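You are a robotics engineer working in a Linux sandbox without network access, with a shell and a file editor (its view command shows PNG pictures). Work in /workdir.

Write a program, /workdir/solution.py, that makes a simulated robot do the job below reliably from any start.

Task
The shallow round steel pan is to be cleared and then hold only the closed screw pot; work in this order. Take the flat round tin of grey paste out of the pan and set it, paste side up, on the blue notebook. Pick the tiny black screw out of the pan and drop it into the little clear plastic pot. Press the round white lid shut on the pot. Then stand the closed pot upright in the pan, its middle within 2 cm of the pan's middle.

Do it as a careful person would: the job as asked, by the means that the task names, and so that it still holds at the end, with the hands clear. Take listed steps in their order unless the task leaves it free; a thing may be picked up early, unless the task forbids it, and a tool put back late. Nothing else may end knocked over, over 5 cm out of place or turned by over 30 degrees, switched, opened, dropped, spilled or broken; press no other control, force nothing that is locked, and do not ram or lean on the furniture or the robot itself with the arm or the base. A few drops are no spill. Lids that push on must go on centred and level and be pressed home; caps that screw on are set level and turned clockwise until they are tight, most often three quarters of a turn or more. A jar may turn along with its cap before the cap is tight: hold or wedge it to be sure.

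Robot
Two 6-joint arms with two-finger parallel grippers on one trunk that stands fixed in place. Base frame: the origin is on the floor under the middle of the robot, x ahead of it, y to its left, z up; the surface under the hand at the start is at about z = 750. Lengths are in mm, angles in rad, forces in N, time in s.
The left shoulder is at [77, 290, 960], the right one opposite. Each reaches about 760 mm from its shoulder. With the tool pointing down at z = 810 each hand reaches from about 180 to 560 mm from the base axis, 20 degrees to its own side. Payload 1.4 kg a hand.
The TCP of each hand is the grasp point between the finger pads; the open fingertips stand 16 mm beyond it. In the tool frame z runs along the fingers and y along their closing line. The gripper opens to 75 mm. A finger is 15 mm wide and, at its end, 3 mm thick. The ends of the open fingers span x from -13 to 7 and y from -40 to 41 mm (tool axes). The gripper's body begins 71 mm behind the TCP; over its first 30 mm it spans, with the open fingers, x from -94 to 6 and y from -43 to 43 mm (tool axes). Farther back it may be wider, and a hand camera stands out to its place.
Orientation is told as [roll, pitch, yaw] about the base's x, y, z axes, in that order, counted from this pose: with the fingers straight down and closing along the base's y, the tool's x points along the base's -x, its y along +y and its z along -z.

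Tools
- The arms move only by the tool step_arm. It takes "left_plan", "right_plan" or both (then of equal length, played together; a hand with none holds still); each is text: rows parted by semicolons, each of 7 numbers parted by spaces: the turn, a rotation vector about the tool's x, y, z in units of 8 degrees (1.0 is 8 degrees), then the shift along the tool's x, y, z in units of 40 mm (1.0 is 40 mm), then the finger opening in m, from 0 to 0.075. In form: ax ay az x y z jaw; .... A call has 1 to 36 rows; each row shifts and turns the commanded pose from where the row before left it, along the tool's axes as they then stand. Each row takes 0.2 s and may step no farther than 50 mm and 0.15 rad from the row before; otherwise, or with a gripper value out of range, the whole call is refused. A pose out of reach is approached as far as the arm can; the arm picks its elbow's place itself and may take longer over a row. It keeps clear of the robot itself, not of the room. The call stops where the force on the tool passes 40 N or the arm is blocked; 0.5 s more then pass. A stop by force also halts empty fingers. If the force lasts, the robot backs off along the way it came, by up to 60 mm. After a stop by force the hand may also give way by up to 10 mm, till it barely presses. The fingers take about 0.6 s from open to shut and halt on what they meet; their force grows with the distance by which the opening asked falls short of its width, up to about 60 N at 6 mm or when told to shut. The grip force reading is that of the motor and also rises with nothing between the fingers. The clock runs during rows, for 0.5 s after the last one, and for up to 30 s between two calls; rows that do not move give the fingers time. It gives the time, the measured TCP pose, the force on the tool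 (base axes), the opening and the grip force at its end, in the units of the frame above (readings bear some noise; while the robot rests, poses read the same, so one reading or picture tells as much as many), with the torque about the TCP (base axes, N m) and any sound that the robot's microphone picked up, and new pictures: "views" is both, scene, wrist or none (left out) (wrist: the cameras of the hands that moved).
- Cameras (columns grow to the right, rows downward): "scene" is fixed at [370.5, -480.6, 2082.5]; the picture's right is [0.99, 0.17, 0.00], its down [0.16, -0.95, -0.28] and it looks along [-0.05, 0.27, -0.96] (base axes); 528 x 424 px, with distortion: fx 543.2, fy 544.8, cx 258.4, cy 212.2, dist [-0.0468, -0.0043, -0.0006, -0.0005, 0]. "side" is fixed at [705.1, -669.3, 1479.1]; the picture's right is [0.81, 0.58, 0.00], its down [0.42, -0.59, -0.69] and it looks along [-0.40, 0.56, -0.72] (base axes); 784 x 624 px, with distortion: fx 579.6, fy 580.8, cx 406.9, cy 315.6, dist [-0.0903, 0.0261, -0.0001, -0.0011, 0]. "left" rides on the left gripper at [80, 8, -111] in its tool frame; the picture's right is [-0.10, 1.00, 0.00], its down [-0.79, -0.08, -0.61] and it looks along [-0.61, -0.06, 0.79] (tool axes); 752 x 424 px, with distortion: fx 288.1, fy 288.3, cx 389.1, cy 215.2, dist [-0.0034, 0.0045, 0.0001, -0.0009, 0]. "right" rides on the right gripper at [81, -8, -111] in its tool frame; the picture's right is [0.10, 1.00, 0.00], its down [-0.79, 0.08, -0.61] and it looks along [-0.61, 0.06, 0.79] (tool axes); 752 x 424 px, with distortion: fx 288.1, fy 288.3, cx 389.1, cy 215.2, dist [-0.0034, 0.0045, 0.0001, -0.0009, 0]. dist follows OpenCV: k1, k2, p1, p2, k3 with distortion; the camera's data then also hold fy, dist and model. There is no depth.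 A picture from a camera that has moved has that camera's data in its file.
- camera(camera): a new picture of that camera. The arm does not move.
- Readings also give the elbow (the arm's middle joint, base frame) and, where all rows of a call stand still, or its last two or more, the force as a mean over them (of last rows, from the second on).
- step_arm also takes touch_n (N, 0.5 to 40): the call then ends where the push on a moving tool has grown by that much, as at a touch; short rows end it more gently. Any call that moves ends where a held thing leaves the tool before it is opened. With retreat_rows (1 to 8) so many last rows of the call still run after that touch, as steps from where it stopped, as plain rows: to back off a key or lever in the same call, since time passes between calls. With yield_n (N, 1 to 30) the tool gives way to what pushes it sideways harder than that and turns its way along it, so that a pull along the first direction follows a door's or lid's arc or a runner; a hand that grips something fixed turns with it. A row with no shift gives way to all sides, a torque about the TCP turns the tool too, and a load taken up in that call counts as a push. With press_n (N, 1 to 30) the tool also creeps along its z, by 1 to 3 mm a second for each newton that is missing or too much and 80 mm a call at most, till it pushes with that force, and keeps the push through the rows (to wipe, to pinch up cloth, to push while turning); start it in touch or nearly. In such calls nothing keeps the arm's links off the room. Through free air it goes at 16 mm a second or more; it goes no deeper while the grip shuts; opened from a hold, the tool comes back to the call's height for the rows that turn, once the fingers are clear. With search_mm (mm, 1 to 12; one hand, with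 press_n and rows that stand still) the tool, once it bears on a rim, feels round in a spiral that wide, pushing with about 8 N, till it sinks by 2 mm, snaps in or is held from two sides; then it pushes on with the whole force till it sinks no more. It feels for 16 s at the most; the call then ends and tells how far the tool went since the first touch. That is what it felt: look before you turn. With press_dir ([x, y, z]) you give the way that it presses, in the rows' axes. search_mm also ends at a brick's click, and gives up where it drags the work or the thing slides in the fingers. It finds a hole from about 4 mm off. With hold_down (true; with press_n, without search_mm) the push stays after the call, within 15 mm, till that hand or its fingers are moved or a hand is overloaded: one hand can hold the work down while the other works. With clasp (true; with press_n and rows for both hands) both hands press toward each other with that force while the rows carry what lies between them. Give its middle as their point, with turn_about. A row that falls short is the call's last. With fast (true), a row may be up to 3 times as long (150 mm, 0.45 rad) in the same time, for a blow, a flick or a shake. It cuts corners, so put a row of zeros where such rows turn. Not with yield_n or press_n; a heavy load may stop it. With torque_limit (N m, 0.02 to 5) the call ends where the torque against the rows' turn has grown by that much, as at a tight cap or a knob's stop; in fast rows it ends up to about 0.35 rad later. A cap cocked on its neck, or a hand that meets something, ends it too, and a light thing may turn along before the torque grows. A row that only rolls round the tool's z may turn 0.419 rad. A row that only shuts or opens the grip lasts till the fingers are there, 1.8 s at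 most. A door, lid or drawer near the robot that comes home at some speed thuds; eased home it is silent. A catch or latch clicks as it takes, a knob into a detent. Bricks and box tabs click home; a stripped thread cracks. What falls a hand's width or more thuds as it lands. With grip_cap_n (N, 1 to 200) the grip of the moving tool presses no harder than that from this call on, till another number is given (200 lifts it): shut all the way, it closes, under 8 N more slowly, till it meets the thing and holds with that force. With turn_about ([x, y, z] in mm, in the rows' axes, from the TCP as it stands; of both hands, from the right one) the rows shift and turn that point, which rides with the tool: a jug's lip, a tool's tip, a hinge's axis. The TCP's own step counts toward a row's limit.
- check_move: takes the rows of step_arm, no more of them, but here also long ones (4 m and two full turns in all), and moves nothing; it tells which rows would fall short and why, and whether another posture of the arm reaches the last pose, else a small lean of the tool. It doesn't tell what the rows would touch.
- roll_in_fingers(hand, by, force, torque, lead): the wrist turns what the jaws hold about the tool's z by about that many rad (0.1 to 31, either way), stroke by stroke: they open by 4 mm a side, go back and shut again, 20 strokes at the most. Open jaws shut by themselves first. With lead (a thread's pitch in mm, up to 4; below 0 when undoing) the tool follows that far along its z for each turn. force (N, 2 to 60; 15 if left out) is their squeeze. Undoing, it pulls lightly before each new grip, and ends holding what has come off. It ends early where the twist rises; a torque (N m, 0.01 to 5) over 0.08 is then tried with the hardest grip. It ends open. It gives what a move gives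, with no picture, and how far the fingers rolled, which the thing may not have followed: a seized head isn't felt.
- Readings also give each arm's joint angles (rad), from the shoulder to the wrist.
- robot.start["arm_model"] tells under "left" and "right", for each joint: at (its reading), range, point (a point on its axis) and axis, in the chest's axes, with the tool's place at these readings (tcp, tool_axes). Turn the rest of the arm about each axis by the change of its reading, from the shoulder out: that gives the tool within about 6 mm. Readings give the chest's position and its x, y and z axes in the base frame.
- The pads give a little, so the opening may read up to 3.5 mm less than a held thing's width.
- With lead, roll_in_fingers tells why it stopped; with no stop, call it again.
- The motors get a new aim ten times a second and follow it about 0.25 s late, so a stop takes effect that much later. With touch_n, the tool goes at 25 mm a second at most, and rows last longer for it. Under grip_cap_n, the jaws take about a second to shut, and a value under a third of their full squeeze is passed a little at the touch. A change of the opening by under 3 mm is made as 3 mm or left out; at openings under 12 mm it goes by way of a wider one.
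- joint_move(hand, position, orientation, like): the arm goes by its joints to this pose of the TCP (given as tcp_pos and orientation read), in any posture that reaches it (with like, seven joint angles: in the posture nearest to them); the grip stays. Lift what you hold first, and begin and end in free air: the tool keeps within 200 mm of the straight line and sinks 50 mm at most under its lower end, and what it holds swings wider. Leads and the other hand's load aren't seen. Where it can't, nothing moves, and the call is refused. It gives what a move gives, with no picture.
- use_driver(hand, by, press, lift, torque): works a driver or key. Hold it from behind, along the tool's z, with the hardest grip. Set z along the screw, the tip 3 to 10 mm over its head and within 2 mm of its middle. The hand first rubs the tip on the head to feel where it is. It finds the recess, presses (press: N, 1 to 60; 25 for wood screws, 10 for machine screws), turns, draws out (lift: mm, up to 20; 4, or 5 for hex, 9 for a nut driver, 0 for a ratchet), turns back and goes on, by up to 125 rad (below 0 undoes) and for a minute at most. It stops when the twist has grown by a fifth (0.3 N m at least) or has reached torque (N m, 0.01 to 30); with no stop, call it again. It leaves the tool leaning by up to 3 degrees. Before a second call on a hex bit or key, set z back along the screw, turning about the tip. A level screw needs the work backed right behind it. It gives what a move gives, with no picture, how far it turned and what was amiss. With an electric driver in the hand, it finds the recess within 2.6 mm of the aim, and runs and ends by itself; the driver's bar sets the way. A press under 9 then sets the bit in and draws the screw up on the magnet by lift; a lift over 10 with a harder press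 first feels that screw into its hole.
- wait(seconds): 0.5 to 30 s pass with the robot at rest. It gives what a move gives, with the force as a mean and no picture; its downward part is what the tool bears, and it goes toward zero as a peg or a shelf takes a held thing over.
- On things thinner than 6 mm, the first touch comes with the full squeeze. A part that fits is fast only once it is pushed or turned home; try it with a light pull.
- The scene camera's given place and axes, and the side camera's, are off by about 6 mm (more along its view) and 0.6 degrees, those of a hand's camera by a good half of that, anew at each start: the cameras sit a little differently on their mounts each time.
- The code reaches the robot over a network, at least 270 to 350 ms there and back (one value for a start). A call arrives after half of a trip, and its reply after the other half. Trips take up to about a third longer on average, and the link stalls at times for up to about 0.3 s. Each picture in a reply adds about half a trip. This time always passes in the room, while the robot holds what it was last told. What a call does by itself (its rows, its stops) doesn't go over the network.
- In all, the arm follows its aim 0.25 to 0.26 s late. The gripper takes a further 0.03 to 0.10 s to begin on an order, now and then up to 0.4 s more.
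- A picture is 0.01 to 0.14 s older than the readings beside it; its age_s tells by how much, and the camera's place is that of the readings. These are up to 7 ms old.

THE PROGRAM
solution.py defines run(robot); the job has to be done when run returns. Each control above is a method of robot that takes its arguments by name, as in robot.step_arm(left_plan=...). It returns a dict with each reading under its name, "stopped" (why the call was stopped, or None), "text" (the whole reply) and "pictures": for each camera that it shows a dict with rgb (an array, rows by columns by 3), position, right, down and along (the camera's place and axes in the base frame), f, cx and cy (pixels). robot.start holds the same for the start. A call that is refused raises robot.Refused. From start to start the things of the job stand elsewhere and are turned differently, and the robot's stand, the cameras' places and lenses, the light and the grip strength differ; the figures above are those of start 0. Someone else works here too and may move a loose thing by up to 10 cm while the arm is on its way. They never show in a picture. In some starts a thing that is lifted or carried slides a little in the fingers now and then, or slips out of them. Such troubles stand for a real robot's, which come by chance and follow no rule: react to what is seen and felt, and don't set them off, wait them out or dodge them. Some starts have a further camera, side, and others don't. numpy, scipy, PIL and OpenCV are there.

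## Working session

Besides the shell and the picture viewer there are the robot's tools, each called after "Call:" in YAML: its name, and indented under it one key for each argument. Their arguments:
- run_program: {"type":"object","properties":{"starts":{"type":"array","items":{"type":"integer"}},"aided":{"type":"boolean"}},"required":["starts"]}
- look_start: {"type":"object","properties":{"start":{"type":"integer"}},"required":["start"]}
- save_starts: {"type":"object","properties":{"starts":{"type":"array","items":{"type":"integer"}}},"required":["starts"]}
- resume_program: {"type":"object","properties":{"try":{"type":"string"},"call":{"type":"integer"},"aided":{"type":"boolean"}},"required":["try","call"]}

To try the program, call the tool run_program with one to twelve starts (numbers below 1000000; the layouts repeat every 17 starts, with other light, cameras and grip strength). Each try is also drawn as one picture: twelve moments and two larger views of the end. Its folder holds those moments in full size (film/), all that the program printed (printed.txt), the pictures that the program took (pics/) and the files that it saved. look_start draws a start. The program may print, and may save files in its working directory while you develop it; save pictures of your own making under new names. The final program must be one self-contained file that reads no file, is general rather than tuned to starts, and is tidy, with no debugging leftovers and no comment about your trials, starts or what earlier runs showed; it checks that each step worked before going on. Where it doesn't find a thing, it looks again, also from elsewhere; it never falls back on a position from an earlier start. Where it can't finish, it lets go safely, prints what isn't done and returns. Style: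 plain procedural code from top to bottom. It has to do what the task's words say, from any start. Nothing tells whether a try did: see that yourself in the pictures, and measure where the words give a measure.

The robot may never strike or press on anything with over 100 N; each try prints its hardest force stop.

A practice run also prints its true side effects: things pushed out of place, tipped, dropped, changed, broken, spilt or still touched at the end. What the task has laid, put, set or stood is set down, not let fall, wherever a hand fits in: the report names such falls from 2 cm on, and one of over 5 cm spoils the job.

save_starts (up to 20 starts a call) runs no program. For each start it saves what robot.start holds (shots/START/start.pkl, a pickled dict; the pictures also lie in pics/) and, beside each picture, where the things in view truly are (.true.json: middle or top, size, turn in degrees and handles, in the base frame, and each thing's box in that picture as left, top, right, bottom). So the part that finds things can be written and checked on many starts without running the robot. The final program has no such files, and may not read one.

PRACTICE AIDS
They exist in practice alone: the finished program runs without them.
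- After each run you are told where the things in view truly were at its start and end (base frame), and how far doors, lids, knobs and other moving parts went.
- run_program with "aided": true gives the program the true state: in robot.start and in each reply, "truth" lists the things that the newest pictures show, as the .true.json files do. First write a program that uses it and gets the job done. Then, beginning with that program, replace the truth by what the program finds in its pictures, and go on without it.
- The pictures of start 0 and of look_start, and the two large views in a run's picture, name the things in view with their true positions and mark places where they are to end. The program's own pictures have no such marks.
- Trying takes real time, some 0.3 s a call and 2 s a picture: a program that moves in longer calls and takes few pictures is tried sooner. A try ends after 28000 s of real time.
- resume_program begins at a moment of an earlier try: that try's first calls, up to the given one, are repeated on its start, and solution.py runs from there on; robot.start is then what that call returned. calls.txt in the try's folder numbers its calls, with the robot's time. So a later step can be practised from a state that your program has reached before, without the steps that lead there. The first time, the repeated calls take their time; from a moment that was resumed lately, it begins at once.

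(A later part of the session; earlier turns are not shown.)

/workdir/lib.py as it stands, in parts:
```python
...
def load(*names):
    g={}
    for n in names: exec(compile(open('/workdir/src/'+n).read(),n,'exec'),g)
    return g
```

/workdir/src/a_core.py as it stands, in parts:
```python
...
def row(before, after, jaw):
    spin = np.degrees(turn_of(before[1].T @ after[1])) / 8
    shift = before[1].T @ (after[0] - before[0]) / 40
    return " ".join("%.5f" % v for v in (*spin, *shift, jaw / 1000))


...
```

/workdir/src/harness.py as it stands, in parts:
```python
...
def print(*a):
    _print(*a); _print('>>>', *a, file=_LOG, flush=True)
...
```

```bash
cd /workdir && cat src/b_see.py
```

```text
# ---------------------------------------------------------------- finding things

# A thing is known by one circle: its radius, its height over the foot and how it stands out.
PAN = dict(name="pan", radius=56.5, height=31.0, shade="grey", form="disc", step=0.15, sure=0.6)
TIN = dict(name="tin", radius=20.6, height=12.0, shade="light", form="rim", step=0.12, sure=0.42,
           width=42.0, squeeze=20, pinch=2.0)
POT = dict(name="pot", radius=16.1, height=15.3, shade="white", form="ring", step=0.12, sure=0.45)
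LID = dict(name="lid", radius=18.5, height=7.2, shade="white", form="disc", step=0.3, sure=0.55,
           width=37.0, squeeze=15, pinch=0.5)
SHUT_POT = dict(LID, name="shut pot", height=23.7, pinch=11.0)
SCREW = dict(name="screw", height=4.0, width=5.0, squeeze=20)
PAN_FLOOR, NOTEBOOK_TOP = TABLE + 10, TABLE + 13
POT_FLOOR, POT_SEAT, POT_MOUTH = 3.0, 17.5, 21.0  # over the pot's foot; a loose lid rests at the seat
CARRY_HEIGHT, LOOK_HEIGHT = TABLE + 41, TABLE + 70
AROUND = np.array([[np.cos(a), np.sin(a)] for a in np.arange(40) * np.pi / 20])


def shade(view, kind):
    """A picture in which colourless ("grey") or bright colourless ("white") things are light."""
    red, green, blue = cv2.split(view["rgb"].astype(np.float32))
    if kind == "light":
        return np.log(red + green + blue + 60)
    if kind == "grey":
        return np.log((blue + 15) / (red + 15))
    return (blue - 0.45 * red) / float(np.median(red[view["free"] > 0]))


def from_above(view, image, xs, ys, z):
    """A picture as it falls on a level plane, and where the camera sees that plane."""
    pixels = project(view, level_grid(xs, ys, z))
    return sample(image, pixels), sample(view["free"].astype(np.float32), pixels) > 0.99


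def contrast(thing, inner, on, outer):
    if thing["form"] == "disc":
        return inner - outer
    return on - (np.maximum(inner, outer) if thing["form"] == "ring" else (inner + outer) / 2)


def find_circle(view, thing, near, spread, foot=TABLE):
    """Middle of a thing's circle within spread (x, y) of near, and the share of it that shows."""
    z, radius, image = foot + thing["height"], thing["radius"], shade(view, thing["shade"])
    edge, band = int(radius) + 6, np.clip(1.5 * (view["centre"][2] - z) / view["lens"][0, 0], 2.5, 4.0)
    xs, ys = (np.arange(-int(s) - edge, int(s) + edge + 1) + n for n, s in zip(near, np.broadcast_to(spread, 2)))
    flat, seen = from_above(view, blur(image, 0.6), xs, ys, z)
    flat[~seen] = np.nan
    votes = count = 0
    for way in AROUND:
        steps = [np.rint(way * (radius + d)).astype(int) + edge for d in (-band, 0, band)]
        parts = [flat[i:i + len(xs) - 2 * edge, j:j + len(ys) - 2 * edge] for i, j in steps]
        vote = np.tanh(contrast(thing, *parts) / thing["step"])
        votes, count = votes + np.nan_to_num(vote), count + np.isfinite(vote)
    score = votes / np.maximum(count, 0.7 * len(AROUND))
    i, j = np.unravel_index(score.argmax(), score.shape)
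    middle, radius = fit_circle(view, image, thing, np.array([xs[i + edge], ys[j + edge]]), z)
    return middle, radius, float(score[i, j])


def fit_circle(view, image, thing, middle, z):
    """Middle and radius of a circle to a fraction of a pixel."""
    radius, image = thing["radius"], blur(image, 0.6)
    for reach in (3.0, 1.5):
        along = np.arange(-reach - 2, reach + 2.01, 0.1)
        spots = middle + AROUND[:, None] * (radius + along)[None, :, None]
        pixels = project(view, np.dstack([spots, np.full(spots.shape[:2], z)]))
        cut = cv2.GaussianBlur(sample(image, pixels), (0, 0), 3, sigmaY=0.01)
        if thing["form"] == "disc":
            size = cut[:, 14:-26] - cut[:, 26:-14]
        else:
            size = cut[:, 20:-20] - (cut[:, :-40] + cut[:, 40:]) / 2
        peak = size.argmax(1)
        weight = np.tanh(np.maximum(size.max(1), 0) / thing["step"]) * (peak > 0) * (peak < size.shape[1] - 1)
        weight *= sample(view["free"].astype(np.float32), pixels).min(1) > 0.99
        model, change = np.c_[AROUND, np.ones(len(AROUND))], np.zeros(3)
        for scale in (2.0, 1.0, 0.5, 0.3, 0.3):
            trust = weight / (1 + ((along[20 + peak] - model @ change) / scale) ** 2)
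            change = np.linalg.solve(model.T * trust @ model + 0.05 * np.eye(3), model.T * trust @ along[20 + peak])
        middle, radius = middle + change[:2], radius + change[2]
    return middle, radius


def dark_spots(view, xs, ys, z):
    """How much darker than all around it each place of a level plane is, for spots of a screw's size."""
    flat, seen = from_above(view, shade(view, "light"), xs, ys, z)
    rim = np.where(seen, blur(flat, 1.5), np.nan)
    sides = np.array([np.roll(rim, np.rint(way * 8.5).astype(int), (0, 1)) for way in AROUND[::2]])
    return np.nan_to_num(np.sort(sides, 0)[2] - blur(flat, 2.4)) * seen * (np.isnan(sides).sum(0) < 7)


def find_spot(views, near, spread, foot):
    """The best dark spot within spread of near that two views agree on, and its strength."""
    xs, ys = (np.arange(-spread - 6, spread + 6.1, 0.5) + n for n in near)
    marks = [cv2.dilate(dark_spots(view, xs, ys, foot + 3), np.ones((3, 3))) for view in views]
    score = blur(np.sort(marks, 0)[-2], 1.0)
    inside = np.hypot(*np.meshgrid(xs - near[0], ys - near[1], indexing="ij")) < spread
    i, j = np.unravel_index(np.where(inside, score, -9).argmax(), score.shape)
    part = np.maximum(score[i - 5:i + 6, j - 5:j + 6] - score[i, j] / 3, 0) + 1e-9
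    return np.array([xs[i - 5:i + 6] @ part.sum(1), ys[j - 5:j + 6] @ part.sum(0)]) / part.sum(), float(score[i, j])


def notebook_room(view):
    """Outline of the notebook's visible part, the map's places and how far each lies inside it."""
    xs, ys = np.arange(MAP_X[0] - 60, MAP_X[1], 2.0), np.arange(*MAP_Y, 2.0)
    flat, seen = from_above(view, view["rgb"].astype(np.float32), xs, ys, NOTEBOOK_TOP)
    red, green, blue = cv2.split(blur(flat, 0.8))
    cover = seen & (blue > 1.3 * red + 5) & (blue > 1.2 * green) & (blue - green > 1.1 * (green - red))
    cover = cv2.morphologyEx(cover.astype(np.uint8), cv2.MORPH_OPEN, np.ones((7, 7)))
    patches = cv2.findContours(cover, cv2.RETR_EXTERNAL, cv2.CHAIN_APPROX_SIMPLE)[0]
    hull = cv2.convexHull(max(patches, key=cv2.contourArea))[:, 0] if patches else np.zeros((3, 2), np.int32)
    inside = cv2.fillConvexPoly(np.zeros_like(cover), hull, 1)
    room = 2 * cv2.distanceTransform(np.pad(inside, 1), cv2.DIST_L2, 5)[1:-1, 1:-1]
    outline = np.c_[xs[hull[:, 1]], ys[hull[:, 0]]].astype(np.float32)
    return outline, level_grid(xs, ys, 0)[..., :2].reshape(-1, 2), room.ravel()


def find_fingers(view, arm):
    """Where the open fingers truly sit under the hand's camera, from the outlines of their ends."""
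    corners = np.array([(-29.7, 0.5, -11.4), (-5.7, -0.2, 16.2), (6.3, -0.2, 14.6), (6.3, 2.3, 14.6), (7.7, 5.5, -9.4)])
    spots, ways = [], []
    for side in (1, -1):
        shape = (corners + [0, arm["gap"] / 2, 0]) * [1, side, 1]
        for start, end, count in zip(shape, shape[1:], (8, 4, 3, 10)):
            spots += [start + (end - start) * (k + 1) / (count + 1) for k in range(count)]
            ways += [side * (end - start) / norm(end - start)] * count
    view = dict(view, centre=arm["camera"][0], axes=arm["camera"][1])
    along = project(view, np.add(spots, ways)) - project(view, spots)
    out = (along[:, ::-1] * [1, -1] / np.linalg.norm(along, axis=1)[:, None]).astype(np.float32)
    image, mount = blur(view["rgb"].max(2).astype(np.float32), 0.7), np.zeros(3)
    for step, count in ((1.0, 10), (0.2, 7)):
        trials = mount + step * np.mgrid[(slice(-count, count + 1),) * 3].reshape(3, -1).T
        pixels = project(view, spots + trials[:, None])
        score = np.tanh((sample(image, pixels + out) - sample(image, pixels - out)) / 60).mean(1)
        mount = trials[score.argmax()]
    return mount, float(score.max())
```

```bash
cd /workdir && cat src/c_job.py && cat src/harness.py && cat mk.sh lib.py ds.py crops.py
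```

```text
def overhead(robot):
    return new_view(robot.camera(camera="scene")["pictures"]["scene"])


def apart(one, other):
    return norm(np.subtract(one[:2], other[:2]))


def depth_inside(outline, xy):
    return cv2.pointPolygonTest(outline, (float(xy[0]), float(xy[1])), True)


def ground(table, xy):
    """Height of what a thing stands on at this place."""
    if apart(xy, table["pan"]) < 50:
        return PAN_FLOOR
    return NOTEBOOK_TOP if depth_inside(table["cover"], xy) > 0 else TABLE


def see_near(table, view, thing, spread=12):
    """Look for a thing close to its last place, and note where it is."""
    place = table[thing["name"]]
    middle, radius, score = find_circle(view, thing, place[:2], spread, place[2])
    found = score > thing["sure"] and abs(radius / thing["radius"] - 1) < 0.06
    if found:
        table[thing["name"]] = point(middle, place[2])
    if found and thing is PAN and score > 0.75 and view["centre"][2] < TABLE + 250:
        table["scales"].append(radius / PAN["radius"])
    return found


def see(table, view, thing, spread=130):
    """Look for a thing near its last place, then all around on whatever it may stand."""
    if spread == 130 and see_near(table, view, thing):
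        return True
    near, best = table[thing["name"]][:2], thing["sure"] + 0.05
    areas = [(near, spread, TABLE)]
    if thing is not PAN:
        areas += [(table["pan"][:2], 30, PAN_FLOOR), (near, spread, NOTEBOOK_TOP)]
    if thing is LID:
        areas += [(table["pot"][:2], 8, table["pot"][2] + POT_SEAT)]
    for centre, reach, foot in areas:
        middle, radius, score = find_circle(view, thing, centre, reach, foot)
        score -= 3 * max(abs(radius / thing["radius"] - 1) - 0.03, 0)
        if score > best and (thing is PAN or reach == 8 or ground(table, middle) == foot):
            table[thing["name"]], best = point(middle, foot), score
    return best > thing["sure"] + 0.05


def see_notebook(table, view):
    """Note the notebook's outline and a place well inside it; one that is still good is kept."""
    outline, places, room = notebook_room(view)
    if room.max() < 45:
        return False
    table["cover"] = outline
    if depth_inside(outline, table["notebook"]) < 45:
        table["notebook"] = point(places[room > room.max() - 3].mean(0), NOTEBOOK_TOP)
    return True


# ---------------------------------------------------------------- choosing how to reach

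def bearing(arm, xy):
    out = xy[:2] - arm["points"][0][:2]
    return np.degrees(np.arctan2(out[1], out[0]))


def lean_for(arm, xy, heading=None):
    """The least forward lean that reaches a place; a well bent elbow is worth some lean."""
    for lean in range(3, 35, 3):
        rot = attitude(bearing(arm, xy) if heading is None else heading, lean)
        tries = [inverse(arm, *to_read(arm, point(xy, z) - tip_offset(rot), rot), arm["at"], 0.06) for z in (755, 815)]
        if all(miss < 0.1 and q[2] > 1.0 - lean / 60 for q, miss in tries):
            return lean
    return 36


def facing(arm, xy, least_lean=0):
    """The hand's attitude over a place: a held thing stays level, an empty hand leans as it needs."""
    load = arm["load"]
    lean = load["lean"] if load and load["thing"] is not SCREW else max(lean_for(arm, xy), least_lean)
    return attitude(bearing(arm, xy), lean)


def room_for_fingers(table, place, heading, jaw):
    """How far the open fingers stay from the pan's wall and from the other things."""
    ends = np.array([(x, side * (jaw / 2 + 3), 0) for x in (-9, 7) for side in (1, -1)])
    ends = (place + ends @ attitude(heading, 0).T)[:, :2]
    out = np.linalg.norm(ends - table["pan"][:2], axis=1)
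    room = 46 - out.max() if apart(place, table["pan"]) < 50 else out.min() - 62
    others = [table[name] for name in ("tin", "pot", "lid") if apart(table[name], place) > 10]
    return min([room] + [np.linalg.norm(ends - other[:2], axis=1).min() - 23 for other in others])


def stance(table, arm, place, least_lean=0):
    """The attitude for picking up at a place: room for the fingers first, then an easy reach."""
    options = []
    for swerve in (0, 15, -15, 30, -30, 50, -50):
        heading = bearing(arm, place) + swerve
        room, lean = room_for_fingers(table, place, heading, arm["jaw"]), lean_for(arm, place, heading)
        options.append((0.2 * lean + 0.03 * abs(swerve) - min(room, 4), heading, max(lean, least_lean)))
        if room >= 4 and swerve == 0:
            break
    return attitude(*min(options)[1:])


# ---------------------------------------------------------------- skills of one hand

def rise(robot, arm, z):
    for _ in range(3):
        low = tips(arm)[2]
        if low < z - 4:
            move(robot, arm, point(tips(arm), z), pose(arm)[1], 6.0 if low < CARRY_HEIGHT else 20.0)


def park(robot, arm):
    if not arm["parked"]:
        rise(robot, arm, TABLE + 100)
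        move(robot, arm, [270, SIDE[arm["hand"]] * 430, 955], attitude(0, 0), 35.0)
        arm["parked"] = True


def sweep(robot, table, arm):
    """Hand pictures of the table on the arm's own side, from one place after another."""
    side = SIDE[arm["hand"]]
    arm["parked"], arm["jaw"] = False, 75.0
    for x, y, z, lean in ((420, 160, 905, -8), (330, 150, 885, -12), (450, 300, 880, 0), (440, 40, 880, 5)):
        move(robot, arm, [x, side * y, z], attitude(-side * 15, lean))
        yield look(robot, table, arm)


def make_ready(robot, table, arm):
    """Map the table in front of a hand, and measure where its fingers sit under its camera."""
    mounts = []
    for view in sweep(robot, table, arm):
        mount, score = find_fingers(view, arm)
        if score > 0.4:
            mounts.append(mount)
        if len(mounts) >= 2 and view["placed"]:
            arm["mount"], arm["ready"] = np.median(mounts, 0), True
            return
    raise Trouble("the %s hand's camera does not find its bearings" % arm["hand"])


def choose_arm(robot, table, arms, *places):
    """The arm that reaches all the places more easily; the other one gets out of the way."""
    arm, other = sorted(arms, key=lambda arm: max(lean_for(arm, xy) for xy in places) + 9 * arm["parked"])
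    park(robot, other)
    if not arm["ready"]:
        make_ready(robot, table, arm)
    arm["parked"] = False
    return arm


def travel_height(arm):
    """Height of the fingertips on the way: what they hold just clears the pan."""
    return CARRY_HEIGHT + arm["load"]["above"] if arm["load"] else LOOK_HEIGHT


def check_load(arm):
    thing = arm["load"] and arm["load"]["thing"]
    if thing and not max(thing["width"] - 6, 1.2) < arm["gap"] < thing["width"] + 3:
        raise Trouble("the %s is not in the fingers" % thing["name"])


def look_past_load(robot, table, arm):
    """A hand picture in which what the hand holds is marked as hiding the table."""
    check_load(arm)
    view, load = look(robot, table, arm), arm["load"]
    if load:
        foot, thing = load_foot(arm), load["thing"]
        rim = foot + np.c_[AROUND, np.zeros(len(AROUND))] * (thing["width"] / 2 + 1)
        view["whole"] = dict(view, free=view["free"].copy())
        hide(view, np.vstack([rim, rim + UP * thing["height"]]))
    return view


def visit(robot, table, arm, xy, rot, z=None):
    """Go over a place and look from there."""
    if apart(xy, tips(arm)) > 15:
        rise(robot, arm, travel_height(arm))
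    move_exactly(robot, arm, point(xy, z or travel_height(arm)), rot, 14.0 if arm["load"] else 25.0)
    return look_past_load(robot, table, arm)


def lookouts(robot, table, arm, place):
    """Hand pictures of a place and its surroundings, each from somewhere else."""
    for ahead, aside in ((0, 0), (30, 0), (15, 70), (15, -70), (-70, 80), (-70, -80), (-130, 0), (90, 0)):
        spot = place + swing(arm, place) @ [ahead, aside, 0]
        reach = arm["load"]["lean"] + 6 if arm["load"] else 33
        if spot[0] > 220 and lean_for(arm, spot) <= reach:
            yield visit(robot, table, arm, spot, facing(arm, spot))


def come_over(robot, table, arm, name, sees, plan):
    """Hover over a thing; follow it if it has been moved. Returns the hand's attitude there."""
    for _ in range(5):
        rot = plan(table[name])
        view = visit(robot, table, arm, table[name], rot)
        if name != "pan":
            see(table, view, PAN)
        if sees(view):
            if apart(table[name], tips(arm)) < 15 and view["placed"]:
                return rot
        elif not (sees(overhead(robot)) or any(sees(other) or sees(overhead(robot))
                                               for other in lookouts(robot, table, arm, table[name]))):
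            raise Trouble("the %s is not to be seen" % name)
    raise Trouble("the hand does not get over the " + name)


def come_over_thing(robot, table, arm, thing, plan=None):
    return come_over(robot, table, arm, thing["name"], lambda view: see(table, view, thing),
                     plan or (lambda place: facing(arm, place)))


def settle(robot, table, arm, aim, rot, within, within_height=2.5):
    """Inch the fingertips to aim() till a picture shows them there."""
    for attempt in range(7):
        inch(robot, arm, aim(), rot)
        view = look_past_load(robot, table, arm)
        miss, patience = tips(arm) - aim(), 1 + 0.15 * attempt
        if norm(miss[:2]) < within * patience and abs(miss[2]) < within_height * patience:
            return view
    raise Trouble("the hand does not come to rest where it should")


def touch_down(robot, table, arm, tip, rot, within, slack):
    """Lower the hand till it rests lightly at the height of tip, or at most slack above it."""
    for beyond in (1.5, 3.0, 4.5, 6.0, 7.5):
        inch(robot, arm, tip - beyond * UP, rot)
        look_past_load(robot, table, arm)
        if apart(tips(arm), tip) > within:
            inch(robot, arm, tip + 2 * UP, rot)
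        elif tips(arm)[2] < tip[2] + slack:
            return
    raise Trouble("the hand does not get down where it should")


def close_on(robot, arm, thing, place):
    """Grip a thing between the fingers, and note how it sits there."""
    rot = pose(arm)[1]
    arm["load"] = {"thing": thing, "from": place, "above": max(tips(arm)[2] - place[2], 0.0),
                   "offset": np.zeros(3), "lean": np.degrees(np.arcsin(abs(rot[2, 0])))}
    grip(robot, arm, 0.0, grip_cap_n=thing["squeeze"])
    check_load(arm)


def load_foot(arm):
    return tips(arm) - pose(arm)[1] @ arm["load"]["offset"]


def tips_for(arm, foot):
    """Where the fingertips are when the held thing has its foot at a place."""
    return foot + pose(arm)[1] @ arm["load"]["offset"]


def take(robot, table, arm, thing, goal):
    """Pick up a round thing by its sides, leaning enough to set it down level at goal."""
    name, least_lean = thing["name"], lean_for(arm, goal)
    arm["jaw"] = thing["width"] + 13
    for _ in range(3):
        rot = come_over_thing(robot, table, arm, thing, lambda place: stance(table, arm, place, least_lean))
        top = table[name] + thing["height"] * UP
        if (see_near(table, visit(robot, table, arm, top, rot, top[2] + 19), thing, 8) and
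                see_near(table, settle(robot, table, arm, lambda: point(table[name], top[2] + 5), rot, 2.0, 3.5), thing, 8)):
            break
    else:
        raise Trouble("the %s does not stay in its place" % name)
    touch_down(robot, table, arm, table[name] + thing["pinch"] * UP, rot, 3.5, 1.5)
    close_on(robot, arm, thing, table[name])
    see_near(table, look(robot, table, arm), thing, 6)
    arm["load"]["offset"] = pose(arm)[1].T @ (tips(arm) - table[name])
    rise(robot, arm, travel_height(arm))
    check_load(arm)


def release(robot, arm):
    load, arm["load"] = arm["load"], None
    grip(robot, arm, load["thing"]["width"] + 12)
    inch(robot, arm, tips(arm) + 12 * UP, pose(arm)[1])
    rise(robot, arm, CARRY_HEIGHT + 10)


def set_down(robot, table, arm, place, rot):
    settle(robot, table, arm, lambda: tips_for(arm, place + 9 * UP), rot, 4.0, 4.5)
    touch_down(robot, table, arm, tips_for(arm, place - UP), rot, 6.0, 2.5)
    table[arm["load"]["thing"]["name"]] = place
    release(robot, arm)


def free_hand(robot, table, arm):
    """After a mishap: put back what is still held, or note where it was lost, and lift the hand."""
    load = arm["load"]
    if load:
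        try:
            check_load(arm)
            rot = facing(arm, load["from"])
            visit(robot, table, arm, load["from"], rot)
            set_down(robot, table, arm, load["from"], rot)
        except Trouble:
            if arm["load"]:
                table[load["thing"]["name"]] = point(tips(arm), ground(table, tips(arm)))
                release(robot, arm)
    if not arm["parked"]:
        rise(robot, arm, LOOK_HEIGHT)


# ---------------------------------------------------------------- the four steps

def move_tin(robot, table, arms):
    arm = choose_arm(robot, table, arms, table["tin"], table["notebook"])
    take(robot, table, arm, TIN, table["notebook"])
    rot = come_over(robot, table, arm, "notebook", lambda view: see_notebook(table, view), lambda place: facing(arm, place))
    set_down(robot, table, arm, table["notebook"], rot)
    view = visit(robot, table, arm, table["tin"], rot)
    if not (see_notebook(table, view) and see_near(table, view, TIN) and depth_inside(table["cover"], table["tin"]) > 22):
        raise Trouble("the tin does not stand on the notebook")


def find_screw(robot, table, arm):
    """Look from several places till two views agree on the screw: in the pan, in the pot or beside them."""
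    views = []
    for view in lookouts(robot, table, arm, table["screw"]):
        views.append(view)
        see(table, view, PAN)
        see_near(table, view, POT)
        areas = [(table["pan"], 43, PAN_FLOOR), (table["pot"], 12, table["pot"][2] + POT_FLOOR)]
        if len(views) > 3:
            areas.append((table["screw"], 80, TABLE))
        for near, spread, foot in areas if len(views) > 1 else []:
            spot, strength = find_spot(views, near[:2], spread, foot)
            if strength > 0.14 and (spread == 12 or ground(table, spot) == foot):
                table["screw"] = point(spot, foot)
                return
    raise Trouble("the screw is not to be seen")


def pot_screw(robot, table, arms):
    arm = choose_arm(robot, table, arms, table["screw"], table["pot"])
    arm["jaw"] = 22.0
    find_screw(robot, table, arm)
    screw = table["screw"]
    if apart(screw, table["pot"]) < 13:
        return
    rot = stance(table, arm, screw)
    visit(robot, table, arm, screw, rot)
    visit(robot, table, arm, screw, rot, screw[2] + 22)
    settle(robot, table, arm, lambda: screw + 7 * UP, rot, 1.5, 3.5)
    touch_down(robot, table, arm, screw, rot, 2.5, 1.3)
    close_on(robot, arm, SCREW, screw)
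    rot = come_over_thing(robot, table, arm, POT)
    if not see_near(table, settle(robot, table, arm, lambda: table["pot"] + (POT_MOUTH + 4) * UP, rot, 2.5), POT, 4):
        raise Trouble("the pot is no longer under the screw")
    table["screw"] = table["pot"]
    release(robot, arm)
    find_screw(robot, table, arm)
    if apart(table["screw"], table["pot"]) >= 13:
        raise Trouble("the screw fell beside the pot")


def lay_lid(robot, table, arm):
    """Set the held lid on the pot's mouth."""
    rot = come_over_thing(robot, table, arm, POT)
    pot = table["pot"]
    settle(robot, table, arm, lambda: tips_for(arm, pot + (POT_MOUTH + 10) * UP), rot, 2.0, 3.5)
    settle(robot, table, arm, lambda: tips_for(arm, pot + (POT_MOUTH + 3) * UP), rot, 0.8, 1.8)
    touch_down(robot, table, arm, tips_for(arm, pot + POT_SEAT * UP), rot, 2.0, 1.8)
    table["lid"] = pot + POT_SEAT * UP
    release(robot, arm)


def press_lid(robot, table, arm):
    """Press on the lid's middle, harder and harder, till it snaps."""
    arm["jaw"] = 16.0
    rot = come_over_thing(robot, table, arm, LID, lambda place: facing(arm, place, 6))
    if table["lid"][2] < TABLE + POT_SEAT:
        raise Trouble("the lid does not lie on the pot")
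    see_near(table, visit(robot, table, arm, table["lid"], rot, table["lid"][2] + 25), LID, 4)
    spot = table["lid"] + LID["height"] * UP - (CORNER - 0.5) * point(rot[:, 0], 0)
    settle(robot, table, arm, lambda: spot + 4 * UP, rot, 1.0, 2.0)
    touch_down(robot, table, arm, spot, rot, 2.0, 2.0)
    for force in (10, 17, 24, 30):
        if force == 10 or not arm["snapped"]:
            play(robot, arm, [arm["aim"]] * 10, press_n=force, press_dir=(arm["read"][1].T @ -UP).tolist())
    table["shut pot"] = table["pot"] = table["lid"] - POT_SEAT * UP
    rise(robot, arm, CARRY_HEIGHT + 10)
    if not arm["snapped"]:
        raise Trouble("the lid does not snap shut")


def shut_pot(robot, table, arms):
    arm = choose_arm(robot, table, arms, table["lid"], table["pot"])
    take(robot, table, arm, LID, table["pot"])
    arm["snapped"] = False
    lay_lid(robot, table, arm)
    press_lid(robot, table, arm)


def stand_pot(robot, table, arms):
    arm = choose_arm(robot, table, arms, table["shut pot"], table["pan"])
    take(robot, table, arm, SHUT_POT, table["pan"])
    rot = come_over_thing(robot, table, arm, PAN)
    set_down(robot, table, arm, point(table["pan"], PAN_FLOOR), rot)
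    view = visit(robot, table, arm, table["pan"], rot)
    if not (see(table, view, PAN) and see_near(table, view, SHUT_POT) and apart(table["shut pot"], table["pan"]) < 14):
        raise Trouble("the pot does not stand in the middle of the pan")


def survey(robot, table, arms):
    """With the arms out of the way, find the things from above; look closer for those that do not show."""
    for arm in arms:
        park(robot, arm)
    scene = table["scene"] = overhead(robot)
    read_table(scene)
    add_to_map(table, scene)
    for name in ("notebook", "pan", "pot", "lid"):
        table[name] = point((450, 60), TABLE)
    missing = [PAN, POT, LID]
    if not see_notebook(table, scene):
        raise Trouble("no notebook")
    missing = [thing for thing in missing if not see(table, scene, thing, (190, 400))]
    for arm in arms if missing else []:
        for view in sweep(robot, table, arm):
            missing = [thing for thing in missing if not see(table, view, thing, (190, 400))]
        park(robot, arm)
    if missing:
        raise Trouble("the %s is not to be seen" % missing[0]["name"])
    table["tin"] = table["screw"] = point(table["pan"], PAN_FLOOR)
    see_near(table, scene, TIN, 30)


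def run(robot):
    arms, table = [new_arm(robot.start, hand) for hand in SIDE], {"scales": []}
    steps = [(survey, "finding the things"), (move_tin, "setting the tin on the notebook"),
             (pot_screw, "dropping the screw into the pot"), (shut_pot, "pressing the lid shut"),
             (stand_pot, "standing the pot in the pan")]
    failures = 0
    while steps and failures < 5:
        try:
            for arm in arms if failures else []:
                free_hand(robot, table, arm)
            steps[0][0](robot, table, arms)
            steps, failures = steps[1:], 0
        except (Trouble, robot.Refused) as trouble:
            print("While %s: %s." % (steps[0][1], trouble))
            failures += 1
    for arm in arms:
        free_hand(robot, table, arm)
        park(robot, arm)
    print("Not done: %s." % ", ".join(words for _, words in steps) if steps else "The job is done.")


# ======== dev harness
import pickle as _pk, traceback as _tb, time as _tm, sys as _sys
_run = run
VIEWS = []; MOVES = []; TRUTH = {}
_SHORT = {'thermal paste tin': 'tin', 'screw pot': 'pot', 'screw pot lid': 'lid', 'cover screw': 'screw', 'steel parts dish': 'pan', 'notebook': 'book'}
_LOG = open('trace.txt', 'w')
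def _say(*a):
    _print(*a, file=_LOG, flush=True)
def _chain(n=2):
    f = _sys._getframe(n); names = []
    while f and f.f_code.co_name != 'run':
        if f.f_code.co_name not in ('<lambda>', '<genexpr>', 'look', 'f', 'look_past_load', 'come_over_thing'): names.append(f.f_code.co_name)
        f = f.f_back
    return '/'.join(names[::-1][:4])
_look = look
def look(robot, table, arm, *a, **k):
    v = _look(robot, table, arm, *a, **k)
    tag = _chain()
    VIEWS.append(dict(hand=arm['hand'], call=len(robot.log)-1, centre=v['centre'], axes=v['axes'], placed=v['placed'], agree=v.get('agree'), pose=pose(arm), read=arm['read'], gap=arm['gap'], mount=arm['mount'], tag=tag, load=arm['load'] and dict(arm['load']), places={n: table[n] for n in ('pan', 'tin', 'pot', 'lid', 'screw', 'shut pot', 'notebook') if n in table}))
    ch = ''
    for t in robot.log[-1][2].get('truth', []):
        n = _SHORT.get(t['name'])
        if n and 'centre' in t and TRUTH.get(n) != (t['centre'], t['tilt']):
            TRUTH[n] = (t['centre'], t['tilt']); ch += ' %s%s/%d' % (n, [int(c) for c in t['centre']], t['tilt'])
    _say('%3d %s %-42s %s tips %s lean %.0f gap %.1f |%s' % (len(robot.log), arm['hand'][0], tag, v.get('agree') if v['placed'] else 'UNPLACED %s' % (v.get('agree'),), tips(arm), np.degrees(np.arccos(-pose(arm)[1][2, 2])), arm['gap'], ch))
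    return v
_fc = find_circle
def find_circle(view, thing, near, spread, foot=TABLE):
    r = _fc(view, thing, near, spread, foot)
    if thing is not PAN or r[2] < 0.8: _say('        %s%s %s foot %d -> %s r%.2f s%.2f' % (thing['name'], ' (scene)' * int(view['centre'][2] > 1200), np.max(spread), foot, r[0], r[1], r[2]))
    return r
_fs = find_spot
def find_spot(views, near, spread, foot):
    r = _fs(views, near, spread, foot); _say('        spot n%d %s foot %d -> %s s%.2f' % (len(views), spread, foot, r[0], r[1])); return r
_play = play
def play(robot, arm, aims, **o):
    q0 = arm['q']
    try:
        _play(robot, arm, aims, **o)
    finally:
        MOVES.append(dict(hand=arm['hand'], tag=_chain(), call=len(robot.log), q0=q0, aims=np.array(aims), q=arm['q'], bias=arm['bias'], kind=_sys._getframe(1).f_code.co_name))
        if 'press_n' in o: _say('        press', o['press_n'], tips(arm), robot.log[-1][2][arm['hand'] + '_contact_force'])
_print = print
def print(*a):
    _print(*a); _print('>>>', *a, file=_LOG, flush=True)
class _Rec:
    def __init__(s, robot):
        s._r = robot; s.start = robot.start; s.Refused = robot.Refused; s.log = []
    def __getattr__(s, name):
        def f(**k):
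            r = getattr(s._r, name)(**k)
            s.log.append((name, k, r))
            if r.get('stopped') or 'out of reach' in r['text'] or 'heard' in r['text']:
                m = '   [call %d t=%s] %s' % (len(s.log), r.get('time_s'), ' | '.join(l for l in r['text'].split('\n') if not l.startswith(('left_', 'right_', 'chest', 'time_s', 'left joints', 'right joints'))))
                print(m)
            return r
        return f
def run(robot):
    rec = _Rec(robot); t = _tm.process_time()
    np.set_printoptions(precision=1, suppress=True, linewidth=200)
    try:
        _run(rec)
    except Exception as e:
        print('EXC', repr(e), _tb.format_exc()[-300:] if not isinstance(e, Trouble) else ''); _say(_tb.format_exc())
    print('cpu', round(_tm.process_time() - t))
    _pk.dump((robot.start, rec.log, VIEWS), open('log.pkl', 'wb')); _pk.dump(MOVES, open('moves.pkl', 'wb'))
#!/bin/bash
cd /workdir/src; cat "$@" > ../solution.py; python3 -m py_compile ../solution.py
import pickle,sys,glob,time
def load(*names):
    g={}
    for n in names: exec(compile(open('/workdir/src/'+n).read(),n,'exec'),g)
    return g
import pickle,glob,numpy as np,cv2
from lib import load
def dataset(G, pat='runs/006_start*'):
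    out=[]
    for d in sorted(glob.glob(pat)):
        start,log,views=pickle.load(open(d+'/log.pkl','rb'))
        arms={h:G['new_arm'](start,h) for h in ('left','right')}
        scene=[G['new_view'](r['pictures']['scene']) for n,k,r in log if n=='camera' and k['camera']=='scene']
        V=[]
        th={t['name']:t for t in start.get('truth',[])}
        last=0
        for v in views:
            for n,k,r in log[last:v['call']+1]:
                th.update({t['name']:t for t in r.get('truth',[])})
            last=v['call']
            r=log[v['call']][2]
            w=G['new_view'](r['pictures'][v['hand']])
            a=dict(arms[v['hand']]); a['read']=v['read']; a['gap']=v['gap']; a['mount']=v['mount']
            w['raw']=(w['centre'],w['axes'])
            G['hide_gripper'](w,a)
            w.update(centre=v['centre'],axes=v['axes'],tag=v['tag'],hand=v['hand'],pose=v['pose'],gap=v['gap'],read=v['read'],placed=v['placed'],truth=dict(th),arm=a,call=v['call'])
            V.append(w)
        out.append(dict(name=d.split('/')[-1],start=start,log=log,views=V,scene=scene,arms=arms))
    return out
def where(t): return np.array(t.get('centre',t.get('top')),float)
import sys,pickle,cv2,numpy as np
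from mont import mont
# crops.py run out cols tagprefix...   (or call numbers)
d=sys.argv[1]; start,log,views=pickle.load(open('runs/'+d+'/log.pkl','rb'))
ims=[];labs=[]
for v in views:
    if any(v['tag'].startswith(t) or t==str(v['call']+1) for t in sys.argv[4:]):
        im=log[v['call']][2]['pictures'][v['hand']]['rgb'][95:265,290:490,::-1]
        ims.append(cv2.resize(im,None,fx=2,fy=2,interpolation=cv2.INTER_CUBIC)); labs.append('%d %s'%(v['call']+1,v['tag']))
mont(ims,sys.argv[2],int(sys.argv[3]),labels=labs)
```

```bash
cd /workdir && cat > an20.py <<'EOF'
import sys,pickle,numpy as np
np.set_printoptions(precision=1,suppress=True,linewidth=200)
d=sys.argv[1]; a,b=int(sys.argv[2]),int(sys.argv[3])
start,log,views=pickle.load(open('runs/'+d+'/log.pkl','rb'))
for i in range(a-1,b):
    n,k,r=log[i]
    hand='left' if 'left_plan' in k or k.get('camera')=='left' else 'right'
    plan=k.get(hand+'_plan')
    s=''
    if plan:
        rows=np.array([[float(x) for x in row.split()] for row in plan.split(';')])
        s='rows %d sum %s jaw %.0f'%(len(rows),rows[:,3:6].sum(0)*40,rows[-1,6]*1000)
    print(i+1,n,{x:y for x,y in k.items() if 'plan' not in x and x not in('views','press_dir')},s)
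    if hand+'_tcp_pos' in r: print('     t',r['time_s'],r[hand+'_tcp_pos'],r[hand+'_orientation'],'F',r[hand+'_contact_force'],'gap',r[hand+'_finger_gap'],r[hand+'_finger_force'], r.get('stopped'), r.get('heard'))
    if len(sys.argv)>4 and n!='camera': print('      ',' | '.join(l for l in r['text'].split('\n') if not l.startswith(('left_', 'right_', 'chest', 'time_s'))))
EOF
python3 an20.py 012_start5 110 128 x; grep -v '^        [a-oq-z]' runs/012_start5/trace.txt | sed -n 38,62p
```

```text
110 step_arm {} rows 7 sum [ 2.3 -0.  -1.4] jaw 16
     t 285.6 [470.5, 295.1, 799.5] [0.005, -0.222, 0.012] F [-4.7, 0.1, 0.3] gap 16.2 0.1 None None
       left joints allow a turn about the tool's z of: [2.094, -2.094]
111 camera {'camera': 'left'} 
112 step_arm {} rows 7 sum [-5.8  0.4 -3.9] jaw 16
     t 288.6 [473.9, 295.5, 801.1] [0.004, -0.237, 0.014] F [4.1, -0.2, -0.3] gap 16.2 0.0 None None
       left joints allow a turn about the tool's z of: [2.094, -2.094]
113 camera {'camera': 'left'} 
114 step_arm {} rows 7 sum [5.4 0.5 3.2] jaw 16
     t 291.7 [471.8, 295.2, 800.7] [0.005, -0.229, 0.012] F [0.6, -0.8, 0.1] gap 16.2 0.0 None None
       left joints allow a turn about the tool's z of: [2.094, -2.094]
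115 camera {'camera': 'left'} 
116 step_arm {} rows 8 sum [ 1.9  0.  10.4] jaw 16
     t 294.9 [471.7, 295.9, 795.1] [0.005, -0.225, 0.014] F [-3.0, 0.4, 1.0] gap 16.2 0.1 None None
       left joints allow a turn about the tool's z of: [2.094, -2.094]
117 camera {'camera': 'left'} 
118 step_arm {'press_n': 10} rows 10 sum [0. 0. 0.] jaw 16
     t 298.5 [472.5, 296.1, 792.5] [0.005, -0.227, 0.014] F [-0.6, 0.6, 10.9] gap 16.2 0.3 None None
       left joints allow a turn about the tool's z of: [2.094, -2.094]
119 step_arm {'press_n': 17} rows 10 sum [0. 0. 0.] jaw 16
     t 301.4 [473.2, 295.7, 789.5] [0.005, -0.23, 0.012] F [-4.2, -0.6, 17.2] gap 16.2 0.0 None snap
       left joints allow a turn about the tool's z of: [2.094, -2.094] | heard: snap
120 step_arm {} rows 10 sum [-13.2   0.5 -39.9] jaw 16
     t 304.2 [474.4, 296.2, 794.9] [0.005, -0.232, 0.014] F [-1.9, -0.1, 0.8] gap 16.2 0.0 None None
       left joints allow a turn about the tool's z of: [2.094, -2.094]
121 step_arm {} rows 9 sum [-1.2  0.5  0.3] jaw 16
     t 306.9 [475.8, 295.9, 795.0] [0.005, -0.232, 0.014] F [3.4, -0.2, -0.3] gap 16.2 0.1 None None
       left joints allow a turn about the tool's z of: [2.094, -2.094]
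122 step_arm {} rows 9 sum [-1.4 -0.3  0.3] jaw 16
     t 309.5 [476.5, 296.3, 794.7] [0.004, -0.236, 0.014] F [0.0, -0.4, 0.6] gap 16.2 0.1 None None
       left joints allow a turn about the tool's z of: [2.094, -2.094]
123 step_arm {} rows 24 sum [ 10.7   0.5 -14.8] jaw 50
     t 315.3 [463.8, 295.4, 806.3] [0.002, -0.201, 0.007] F [-1.3, 0.5, -0.8] gap 50.2 0.1 None None
       left joints allow a turn about the tool's z of: [2.094, -2.094]
124 camera {'camera': 'left'} 
125 camera {'camera': 'scene'} 
126 step_arm {} rows 24 sum [ -9.    1.4 -33.8] jaw 50
     t 322.2 [466.6, 296.6, 841.5] [0.007, -0.162, 0.014] F [-1.5, 0.5, 0.4] gap 50.2 0.0 None None
       left joints allow a turn about the tool's z of: [2.094, -2.094]
127 camera {'camera': 'left'} 
128 camera {'camera': 'scene'} 
 79 l pot_screw/find_screw/lookouts/visit        (239, 264) tips [493.1 295.8 820.2] lean 3 gap 16.7 |
        pot 12 foot 750 -> [467.3 297.3] r16.06 s1.00
 81 l shut_pot/take/come_over/visit              (261, 289) tips [425.7 198.1 820. ] lean 3 gap 49.9 |
        pan 12 foot 750 -> [503.6  71.8] r58.09 s0.51
        pan 130 foot 750 -> [503.6  71.8] r58.09 s0.51
 83 l shut_pot/take/visit                        (172, 195) tips [423.6 190.9 777.1] lean 3 gap 49.9 |
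 85 l shut_pot/take/settle                       (157, 188) tips [420.8 190.7 761.9] lean 2 gap 49.9 |
 87 l shut_pot/take/touch_down                   (148, 186) tips [421.9 190.5 749.7] lean 2 gap 49.9 |
 89 l shut_pot/take                              (164, 194) tips [422.5 191.3 749.5] lean 2 gap 36.2 | lid[420, 191, 754]/0
 92 l shut_pot/lay_lid/come_over/visit           (212, 231) tips [469.3 289.7 789.7] lean 2 gap 36.2 | lid[468, 289, 794]/0
        pot 12 foot 750 -> [467.4 297.2] r16.09 s0.68
 94 l shut_pot/lay_lid/settle                    (209, 221) tips [468.4 295.4 782.4] lean 2 gap 36.2 | lid[467, 295, 787]/0
 96 l shut_pot/lay_lid/settle                    (185, 202) tips [467.6 297.3 773.5] lean 1 gap 36.2 | lid[466, 297, 778]/1
 98 l shut_pot/lay_lid/touch_down                (176, 195) tips [468.  297.1 766.8] lean 1 gap 36.2 | lid[466, 297, 771]/1
103 l shut_pot/press_lid/come_over/visit         (286, 303) tips [464.6 295.7 815.1] lean 6 gap 16.2 | lid[466, 297, 771]/0
105 l shut_pot/press_lid/visit                   (249, 260) tips [468.4 297.5 793.1] lean 6 gap 16.2 |
107 l shut_pot/press_lid/settle                  (223, 238) tips [470.  297.4 778.1] lean 6 gap 16.2 |
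109 l shut_pot/press_lid/settle                  (229, 243) tips [474.  297.4 777.9] lean 7 gap 16.2 |
111 l shut_pot/press_lid/settle                  (226, 248) tips [471.3 297.3 777.7] lean 6 gap 16.2 |
113 l shut_pot/press_lid/settle                  (228, 247) tips [474.9 297.2 778.4] lean 7 gap 16.2 |
115 l shut_pot/press_lid/settle                  (235, 246) tips [473.  297.2 778.6] lean 7 gap 16.2 |
117 l shut_pot/press_lid/touch_down              (223, 241) tips [472.8 297.2 773.9] lean 7 gap 16.2 |
        press 10 [473.8 297.4 771. ] [-0.6, 0.6, 10.9]
>>>    [call 119 t=301.4] heard: snap
        press 17 [474.6 297.  768. ] [-4.2, -0.6, 17.2]
```

```bash
cd /workdir && grep -v '^        [a-oq-z]' runs/012_start20/trace.txt | grep -v '^        p[ao]' | cut -c1-210 | head -70
```

```text
  5 r move_tin/choose_arm/make_ready/sweep       (123, 193) tips [ 436.6 -158.4  906.8] lean 7 gap 74.9 | tin[400, 3, 766]/0 book[337, -263, 756]/0 screw[400, 38, 762]/0 pot[485, 252, 761]/3 pan[400, 20, 766]/0
  7 r move_tin/choose_arm/make_ready/sweep       (227, 317) tips [ 332.  -151.7  884.8] lean 12 gap 74.9 |
 10 r move_tin/take/come_over/visit              (111, 132) tips [414.1   0.5 819.4] lean 3 gap 55.1 |
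 12 r move_tin/take/visit                        (148, 163) tips [416.4   7.8 790.3] lean 3 gap 55.1 |
 14 r move_tin/take/settle                       (147, 157) tips [416.7   5.  775.8] lean 2 gap 55.1 |
 16 r move_tin/take/touch_down                   (141, 154) tips [417.6   6.3 761.2] lean 2 gap 55.1 |
 18 r move_tin/take                              (169, 178) tips [418.2   6.1 760.3] lean 2 gap 40.9 | tin[402, 3, 767]/0
>>>    [call 19 t=47.7] stopped in row 9 (right hand): the held thing left the tool; the commanded pose is now the measured one
>>> While setting the tin on the notebook: the right arm stopped: stopped in row 9 (right hand): the held thing left the tool; the commanded pose is now the measured one.
 24 r move_tin/take/come_over/visit              (162, 177) tips [418.2   5.6 815.5] lean 3 gap 54.5 | tin[402, 3, 766]/0
 26 r move_tin/take/visit                        (164, 175) tips [419.7   4.6 794.2] lean 3 gap 54.5 |
 28 r move_tin/take/settle                       (155, 163) tips [419.1   6.3 779.5] lean 3 gap 54.5 |
 30 r move_tin/take/touch_down                   (147, 154) tips [420.4   7.4 763.3] lean 3 gap 54.5 |
 32 r move_tin/take                              (167, 181) tips [420.1   7.  762.4] lean 3 gap 40.9 | tin[404, 3, 767]/0
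>>>    [call 34 t=85.5] stopped in row 9 (right hand): the held thing left the tool; the commanded pose is now the measured one
>>> While setting the tin on the notebook: the right arm stopped: stopped in row 9 (right hand): the held thing left the tool; the commanded pose is now the measured one.
 39 r move_tin/take/come_over/visit              (217, 248) tips [404.6 -65.1 817.2] lean 3 gap 54.1 | tin[395, -48, 770]/62
 41 r move_tin/take/come_over/visit              (132, 157) tips [411.9 -43.9 821.7] lean 3 gap 54.1 |
 44 r move_tin/take/come_over/lookouts           (205, 233) tips [409.1 -42.2 817.6] lean 2 gap 54.1 |
 47 r move_tin/take/come_over/lookouts           (192, 214) tips [435.8 -25.6 818.9] lean 3 gap 54.1 |
 50 r move_tin/take/come_over/lookouts           (222, 240) tips [383.5  17.8 821.1] lean 3 gap 54.1 |
 53 r move_tin/take/come_over/lookouts           (207, 243) tips [464.8 -87.4 821.8] lean 3 gap 54.1 |
 55 r move_tin/take/come_over/visit              (135, 157) tips [413.9 -45.8 822.3] lean 3 gap 54.1 |
 57 r move_tin/take/visit                        (132, 150) tips [412.1 -44.7 781. ] lean 3 gap 54.1 |
 59 r move_tin/take/settle                       (129, 140) tips [411.3 -42.9 767.5] lean 3 gap 54.1 |
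 61 r move_tin/take/touch_down                   (131, 143) tips [411.4 -48.  764.3] lean 1 gap 54.1 | tin[395, -50, 770]/66 screw[400, 35, 771]/10 pan[400, 17, 771]/10
 64 r move_tin/take/touch_down                   (128, 142) tips [411.  -48.7 762.9] lean 1 gap 54.1 | screw[400, 35, 773]/13 pan[400, 17, 773]/13
 67 r move_tin/take/touch_down                   (128, 141) tips [410.1 -48.6 755.3] lean 0 gap 54.1 | tin[395, -51, 765]/30 pan[398, 16, 780]/30
 70 r move_tin/take/touch_down                   (130, 139) tips [409.7 -48.  754.8] lean 1 gap 54.1 | tin[395, -53, 765]/28 pan[399, 18, 779]/29
 73 r move_tin/take/touch_down                   (127, 135) tips [409.7 -47.8 754. ] lean 1 gap 54.1 | tin[395, -56, 764]/25 screw[394, -17, 755]/151 pan[398, 19, 779]/29
>>> While setting the tin on the notebook: the hand does not get down where it should.
 77 r move_tin/take/come_over/visit              (142, 158) tips [406.6 -36.3 819.1] lean 3 gap 54.1 | tin[394, -58, 756]/0 pan[400, 33, 766]/0
 79 r move_tin/take/come_over/visit              (138, 150) tips [409.3 -55.9 819.7] lean 3 gap 54.1 |
 81 r move_tin/take/visit                        (116, 130) tips [410.  -57.5 779.7] lean 3 gap 54.1 |
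 83 r move_tin/take/settle                       (118, 128) tips [411.9 -55.9 770. ] lean 3 gap 54.1 | screw[384, 33, 762]/61
 85 r move_tin/take/settle                       (119, 129) tips [410.1 -57.4 769.5] lean 3 gap 54.1 |
 87 r move_tin/take/touch_down                   (103, 113) tips [411.  -56.9 753. ] lean 3 gap 54.1 |
 89 r move_tin/take                              (123, 137) tips [410.5 -57.5 750.1] lean 3 gap 40.9 | tin[395, -58, 756]/0
 93 r move_tin/come_over/visit                   (135, 164) tips [ 352.  -258.4  794.1] lean 2 gap 40.9 | tin[339, -259, 799]/1
 95 r move_tin/come_over/visit                   (130, 152) tips [ 336.8 -270.6  795.6] lean 3 gap 40.9 | tin[323, -271, 801]/1
 97 r move_tin/come_over/visit                   (132, 151) tips [ 317.8 -259.7  793.7] lean 3 gap 40.9 | tin[304, -260, 799]/1
 99 r move_tin/set_down/settle                   (122, 135) tips [ 316.1 -257.8  771.3] lean 1 gap 40.9 | tin[303, -258, 776]/1
101 r move_tin/set_down/touch_down               (107, 121) tips [ 313.5 -258.4  763.8] lean 2 gap 40.9 | tin[300, -259, 769]/1
106 r move_tin/visit                             (163, 184) tips [ 317.1 -258.4  819.3] lean 3 gap 54.1 | tin[300, -259, 769]/0
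110 l pot_screw/choose_arm/make_ready/sweep      (285, 338) tips [444.4 169.7 908.9] lean 9 gap 74.9 |
112 l pot_screw/choose_arm/make_ready/sweep      (293, 339) tips [329.8 158.  884.4] lean 12 gap 74.9 |
114 l pot_screw/find_screw/lookouts/visit        (163, 187) tips [412.7  33.  810.2] lean 2 gap 21.4 |
117 l pot_screw/find_screw/lookouts/visit        (145, 161) tips [441.4   6.  818.1] lean 6 gap 21.4 |
119 l pot_screw/visit                            (186, 211) tips [399.9  36.8 822.2] lean 3 gap 21.4 |
121 l pot_screw/visit                            (156, 167) tips [399.4  37.5 781.9] lean 3 gap 21.4 |
123 l pot_screw/settle                           (144, 154) tips [399.4  35.6 768.8] lean 3 gap 21.4 |
125 l pot_screw/touch_down                       (127, 140) tips [400.8  34.4 760.3] lean 3 gap 21.4 |
128 l pot_screw/touch_down                       (136, 144) tips [397.4  36.7 760.2] lean 2 gap 21.4 | screw[384, 33, 762]/62
133 l pot_screw/come_over/visit                  (35, 46) tips [514.2 250.8 797.3] lean 3 gap 3.6 | screw[497, 234, 799]/63
135 l pot_screw/come_over/visit                  (74, 103) tips [503.1 268.4 791.2] lean 3 gap 3.6 | screw[487, 251, 793]/63
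137 l pot_screw/settle                           (94, 114) tips [502.6 269.  774.4] lean 2 gap 3.6 | screw[486, 252, 776]/62
142 l pot_screw/find_screw/lookouts/visit        (107, 145) tips [503.9 270.6 818.3] lean 3 gap 16.5 | screw[476, 252, 756]/177
144 l pot_screw/find_screw/lookouts/visit        (103, 123) tips [533.5 266.8 819. ] lean 3 gap 16.5 |
146 l shut_pot/take/come_over/visit              (217, 251) tips [328.6 148.9 819.7] lean 4 gap 49.5 |
148 l shut_pot/take/visit                        (169, 211) tips [335.5 144.1 776.8] lean 3 gap 49.5 |
150 l shut_pot/take/settle                       (169, 199) tips [337.  143.3 762.1] lean 3 gap 49.5 |
152 l shut_pot/take/touch_down                   (161, 190) tips [337.9 142.7 749.9] lean 2 gap 49.5 |
154 l shut_pot/take                              (172, 205) tips [337.9 142.6 749.8] lean 2 gap 36.3 |
158 l shut_pot/lay_lid/come_over/visit           (90, 115) tips [509.3 268.5 789.6] lean 2 gap 36.3 | lid[489, 251, 793]/0
160 l shut_pot/lay_lid/settle                    (87, 120) tips [504.7 270.8 780.1] lean 3 gap 36.3 | lid[484, 253, 784]/1
162 l shut_pot/lay_lid/settle                    (86, 121) tips [507.1 269.4 776.4] lean 3 gap 36.3 | lid[487, 252, 780]/1
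164 l shut_pot/lay_lid/settle                    (95, 124) tips [504.4 269.3 774.4] lean 3 gap 36.3 | lid[484, 252, 778]/1
166 l shut_pot/lay_lid/touch_down                (96, 120) tips [506.3 269.1 771.3] lean 3 gap 36.3 | pot[484, 252, 761]/3 lid[486, 252, 775]/1
168 l shut_pot/lay_lid/touch_down                (100, 125) tips [506.1 269.3 770.4] lean 3 gap 36.3 | screw[476, 252, 756]/176 pot[484, 252, 761]/4 lid[486, 252, 774]/2
170 l shut_pot/lay_lid/touch_down                (103, 124) tips [506.6 269.2 770.5] lean 3 gap 36.3 | screw[476, 252, 756]/177 pot[484, 252, 761]/3
```

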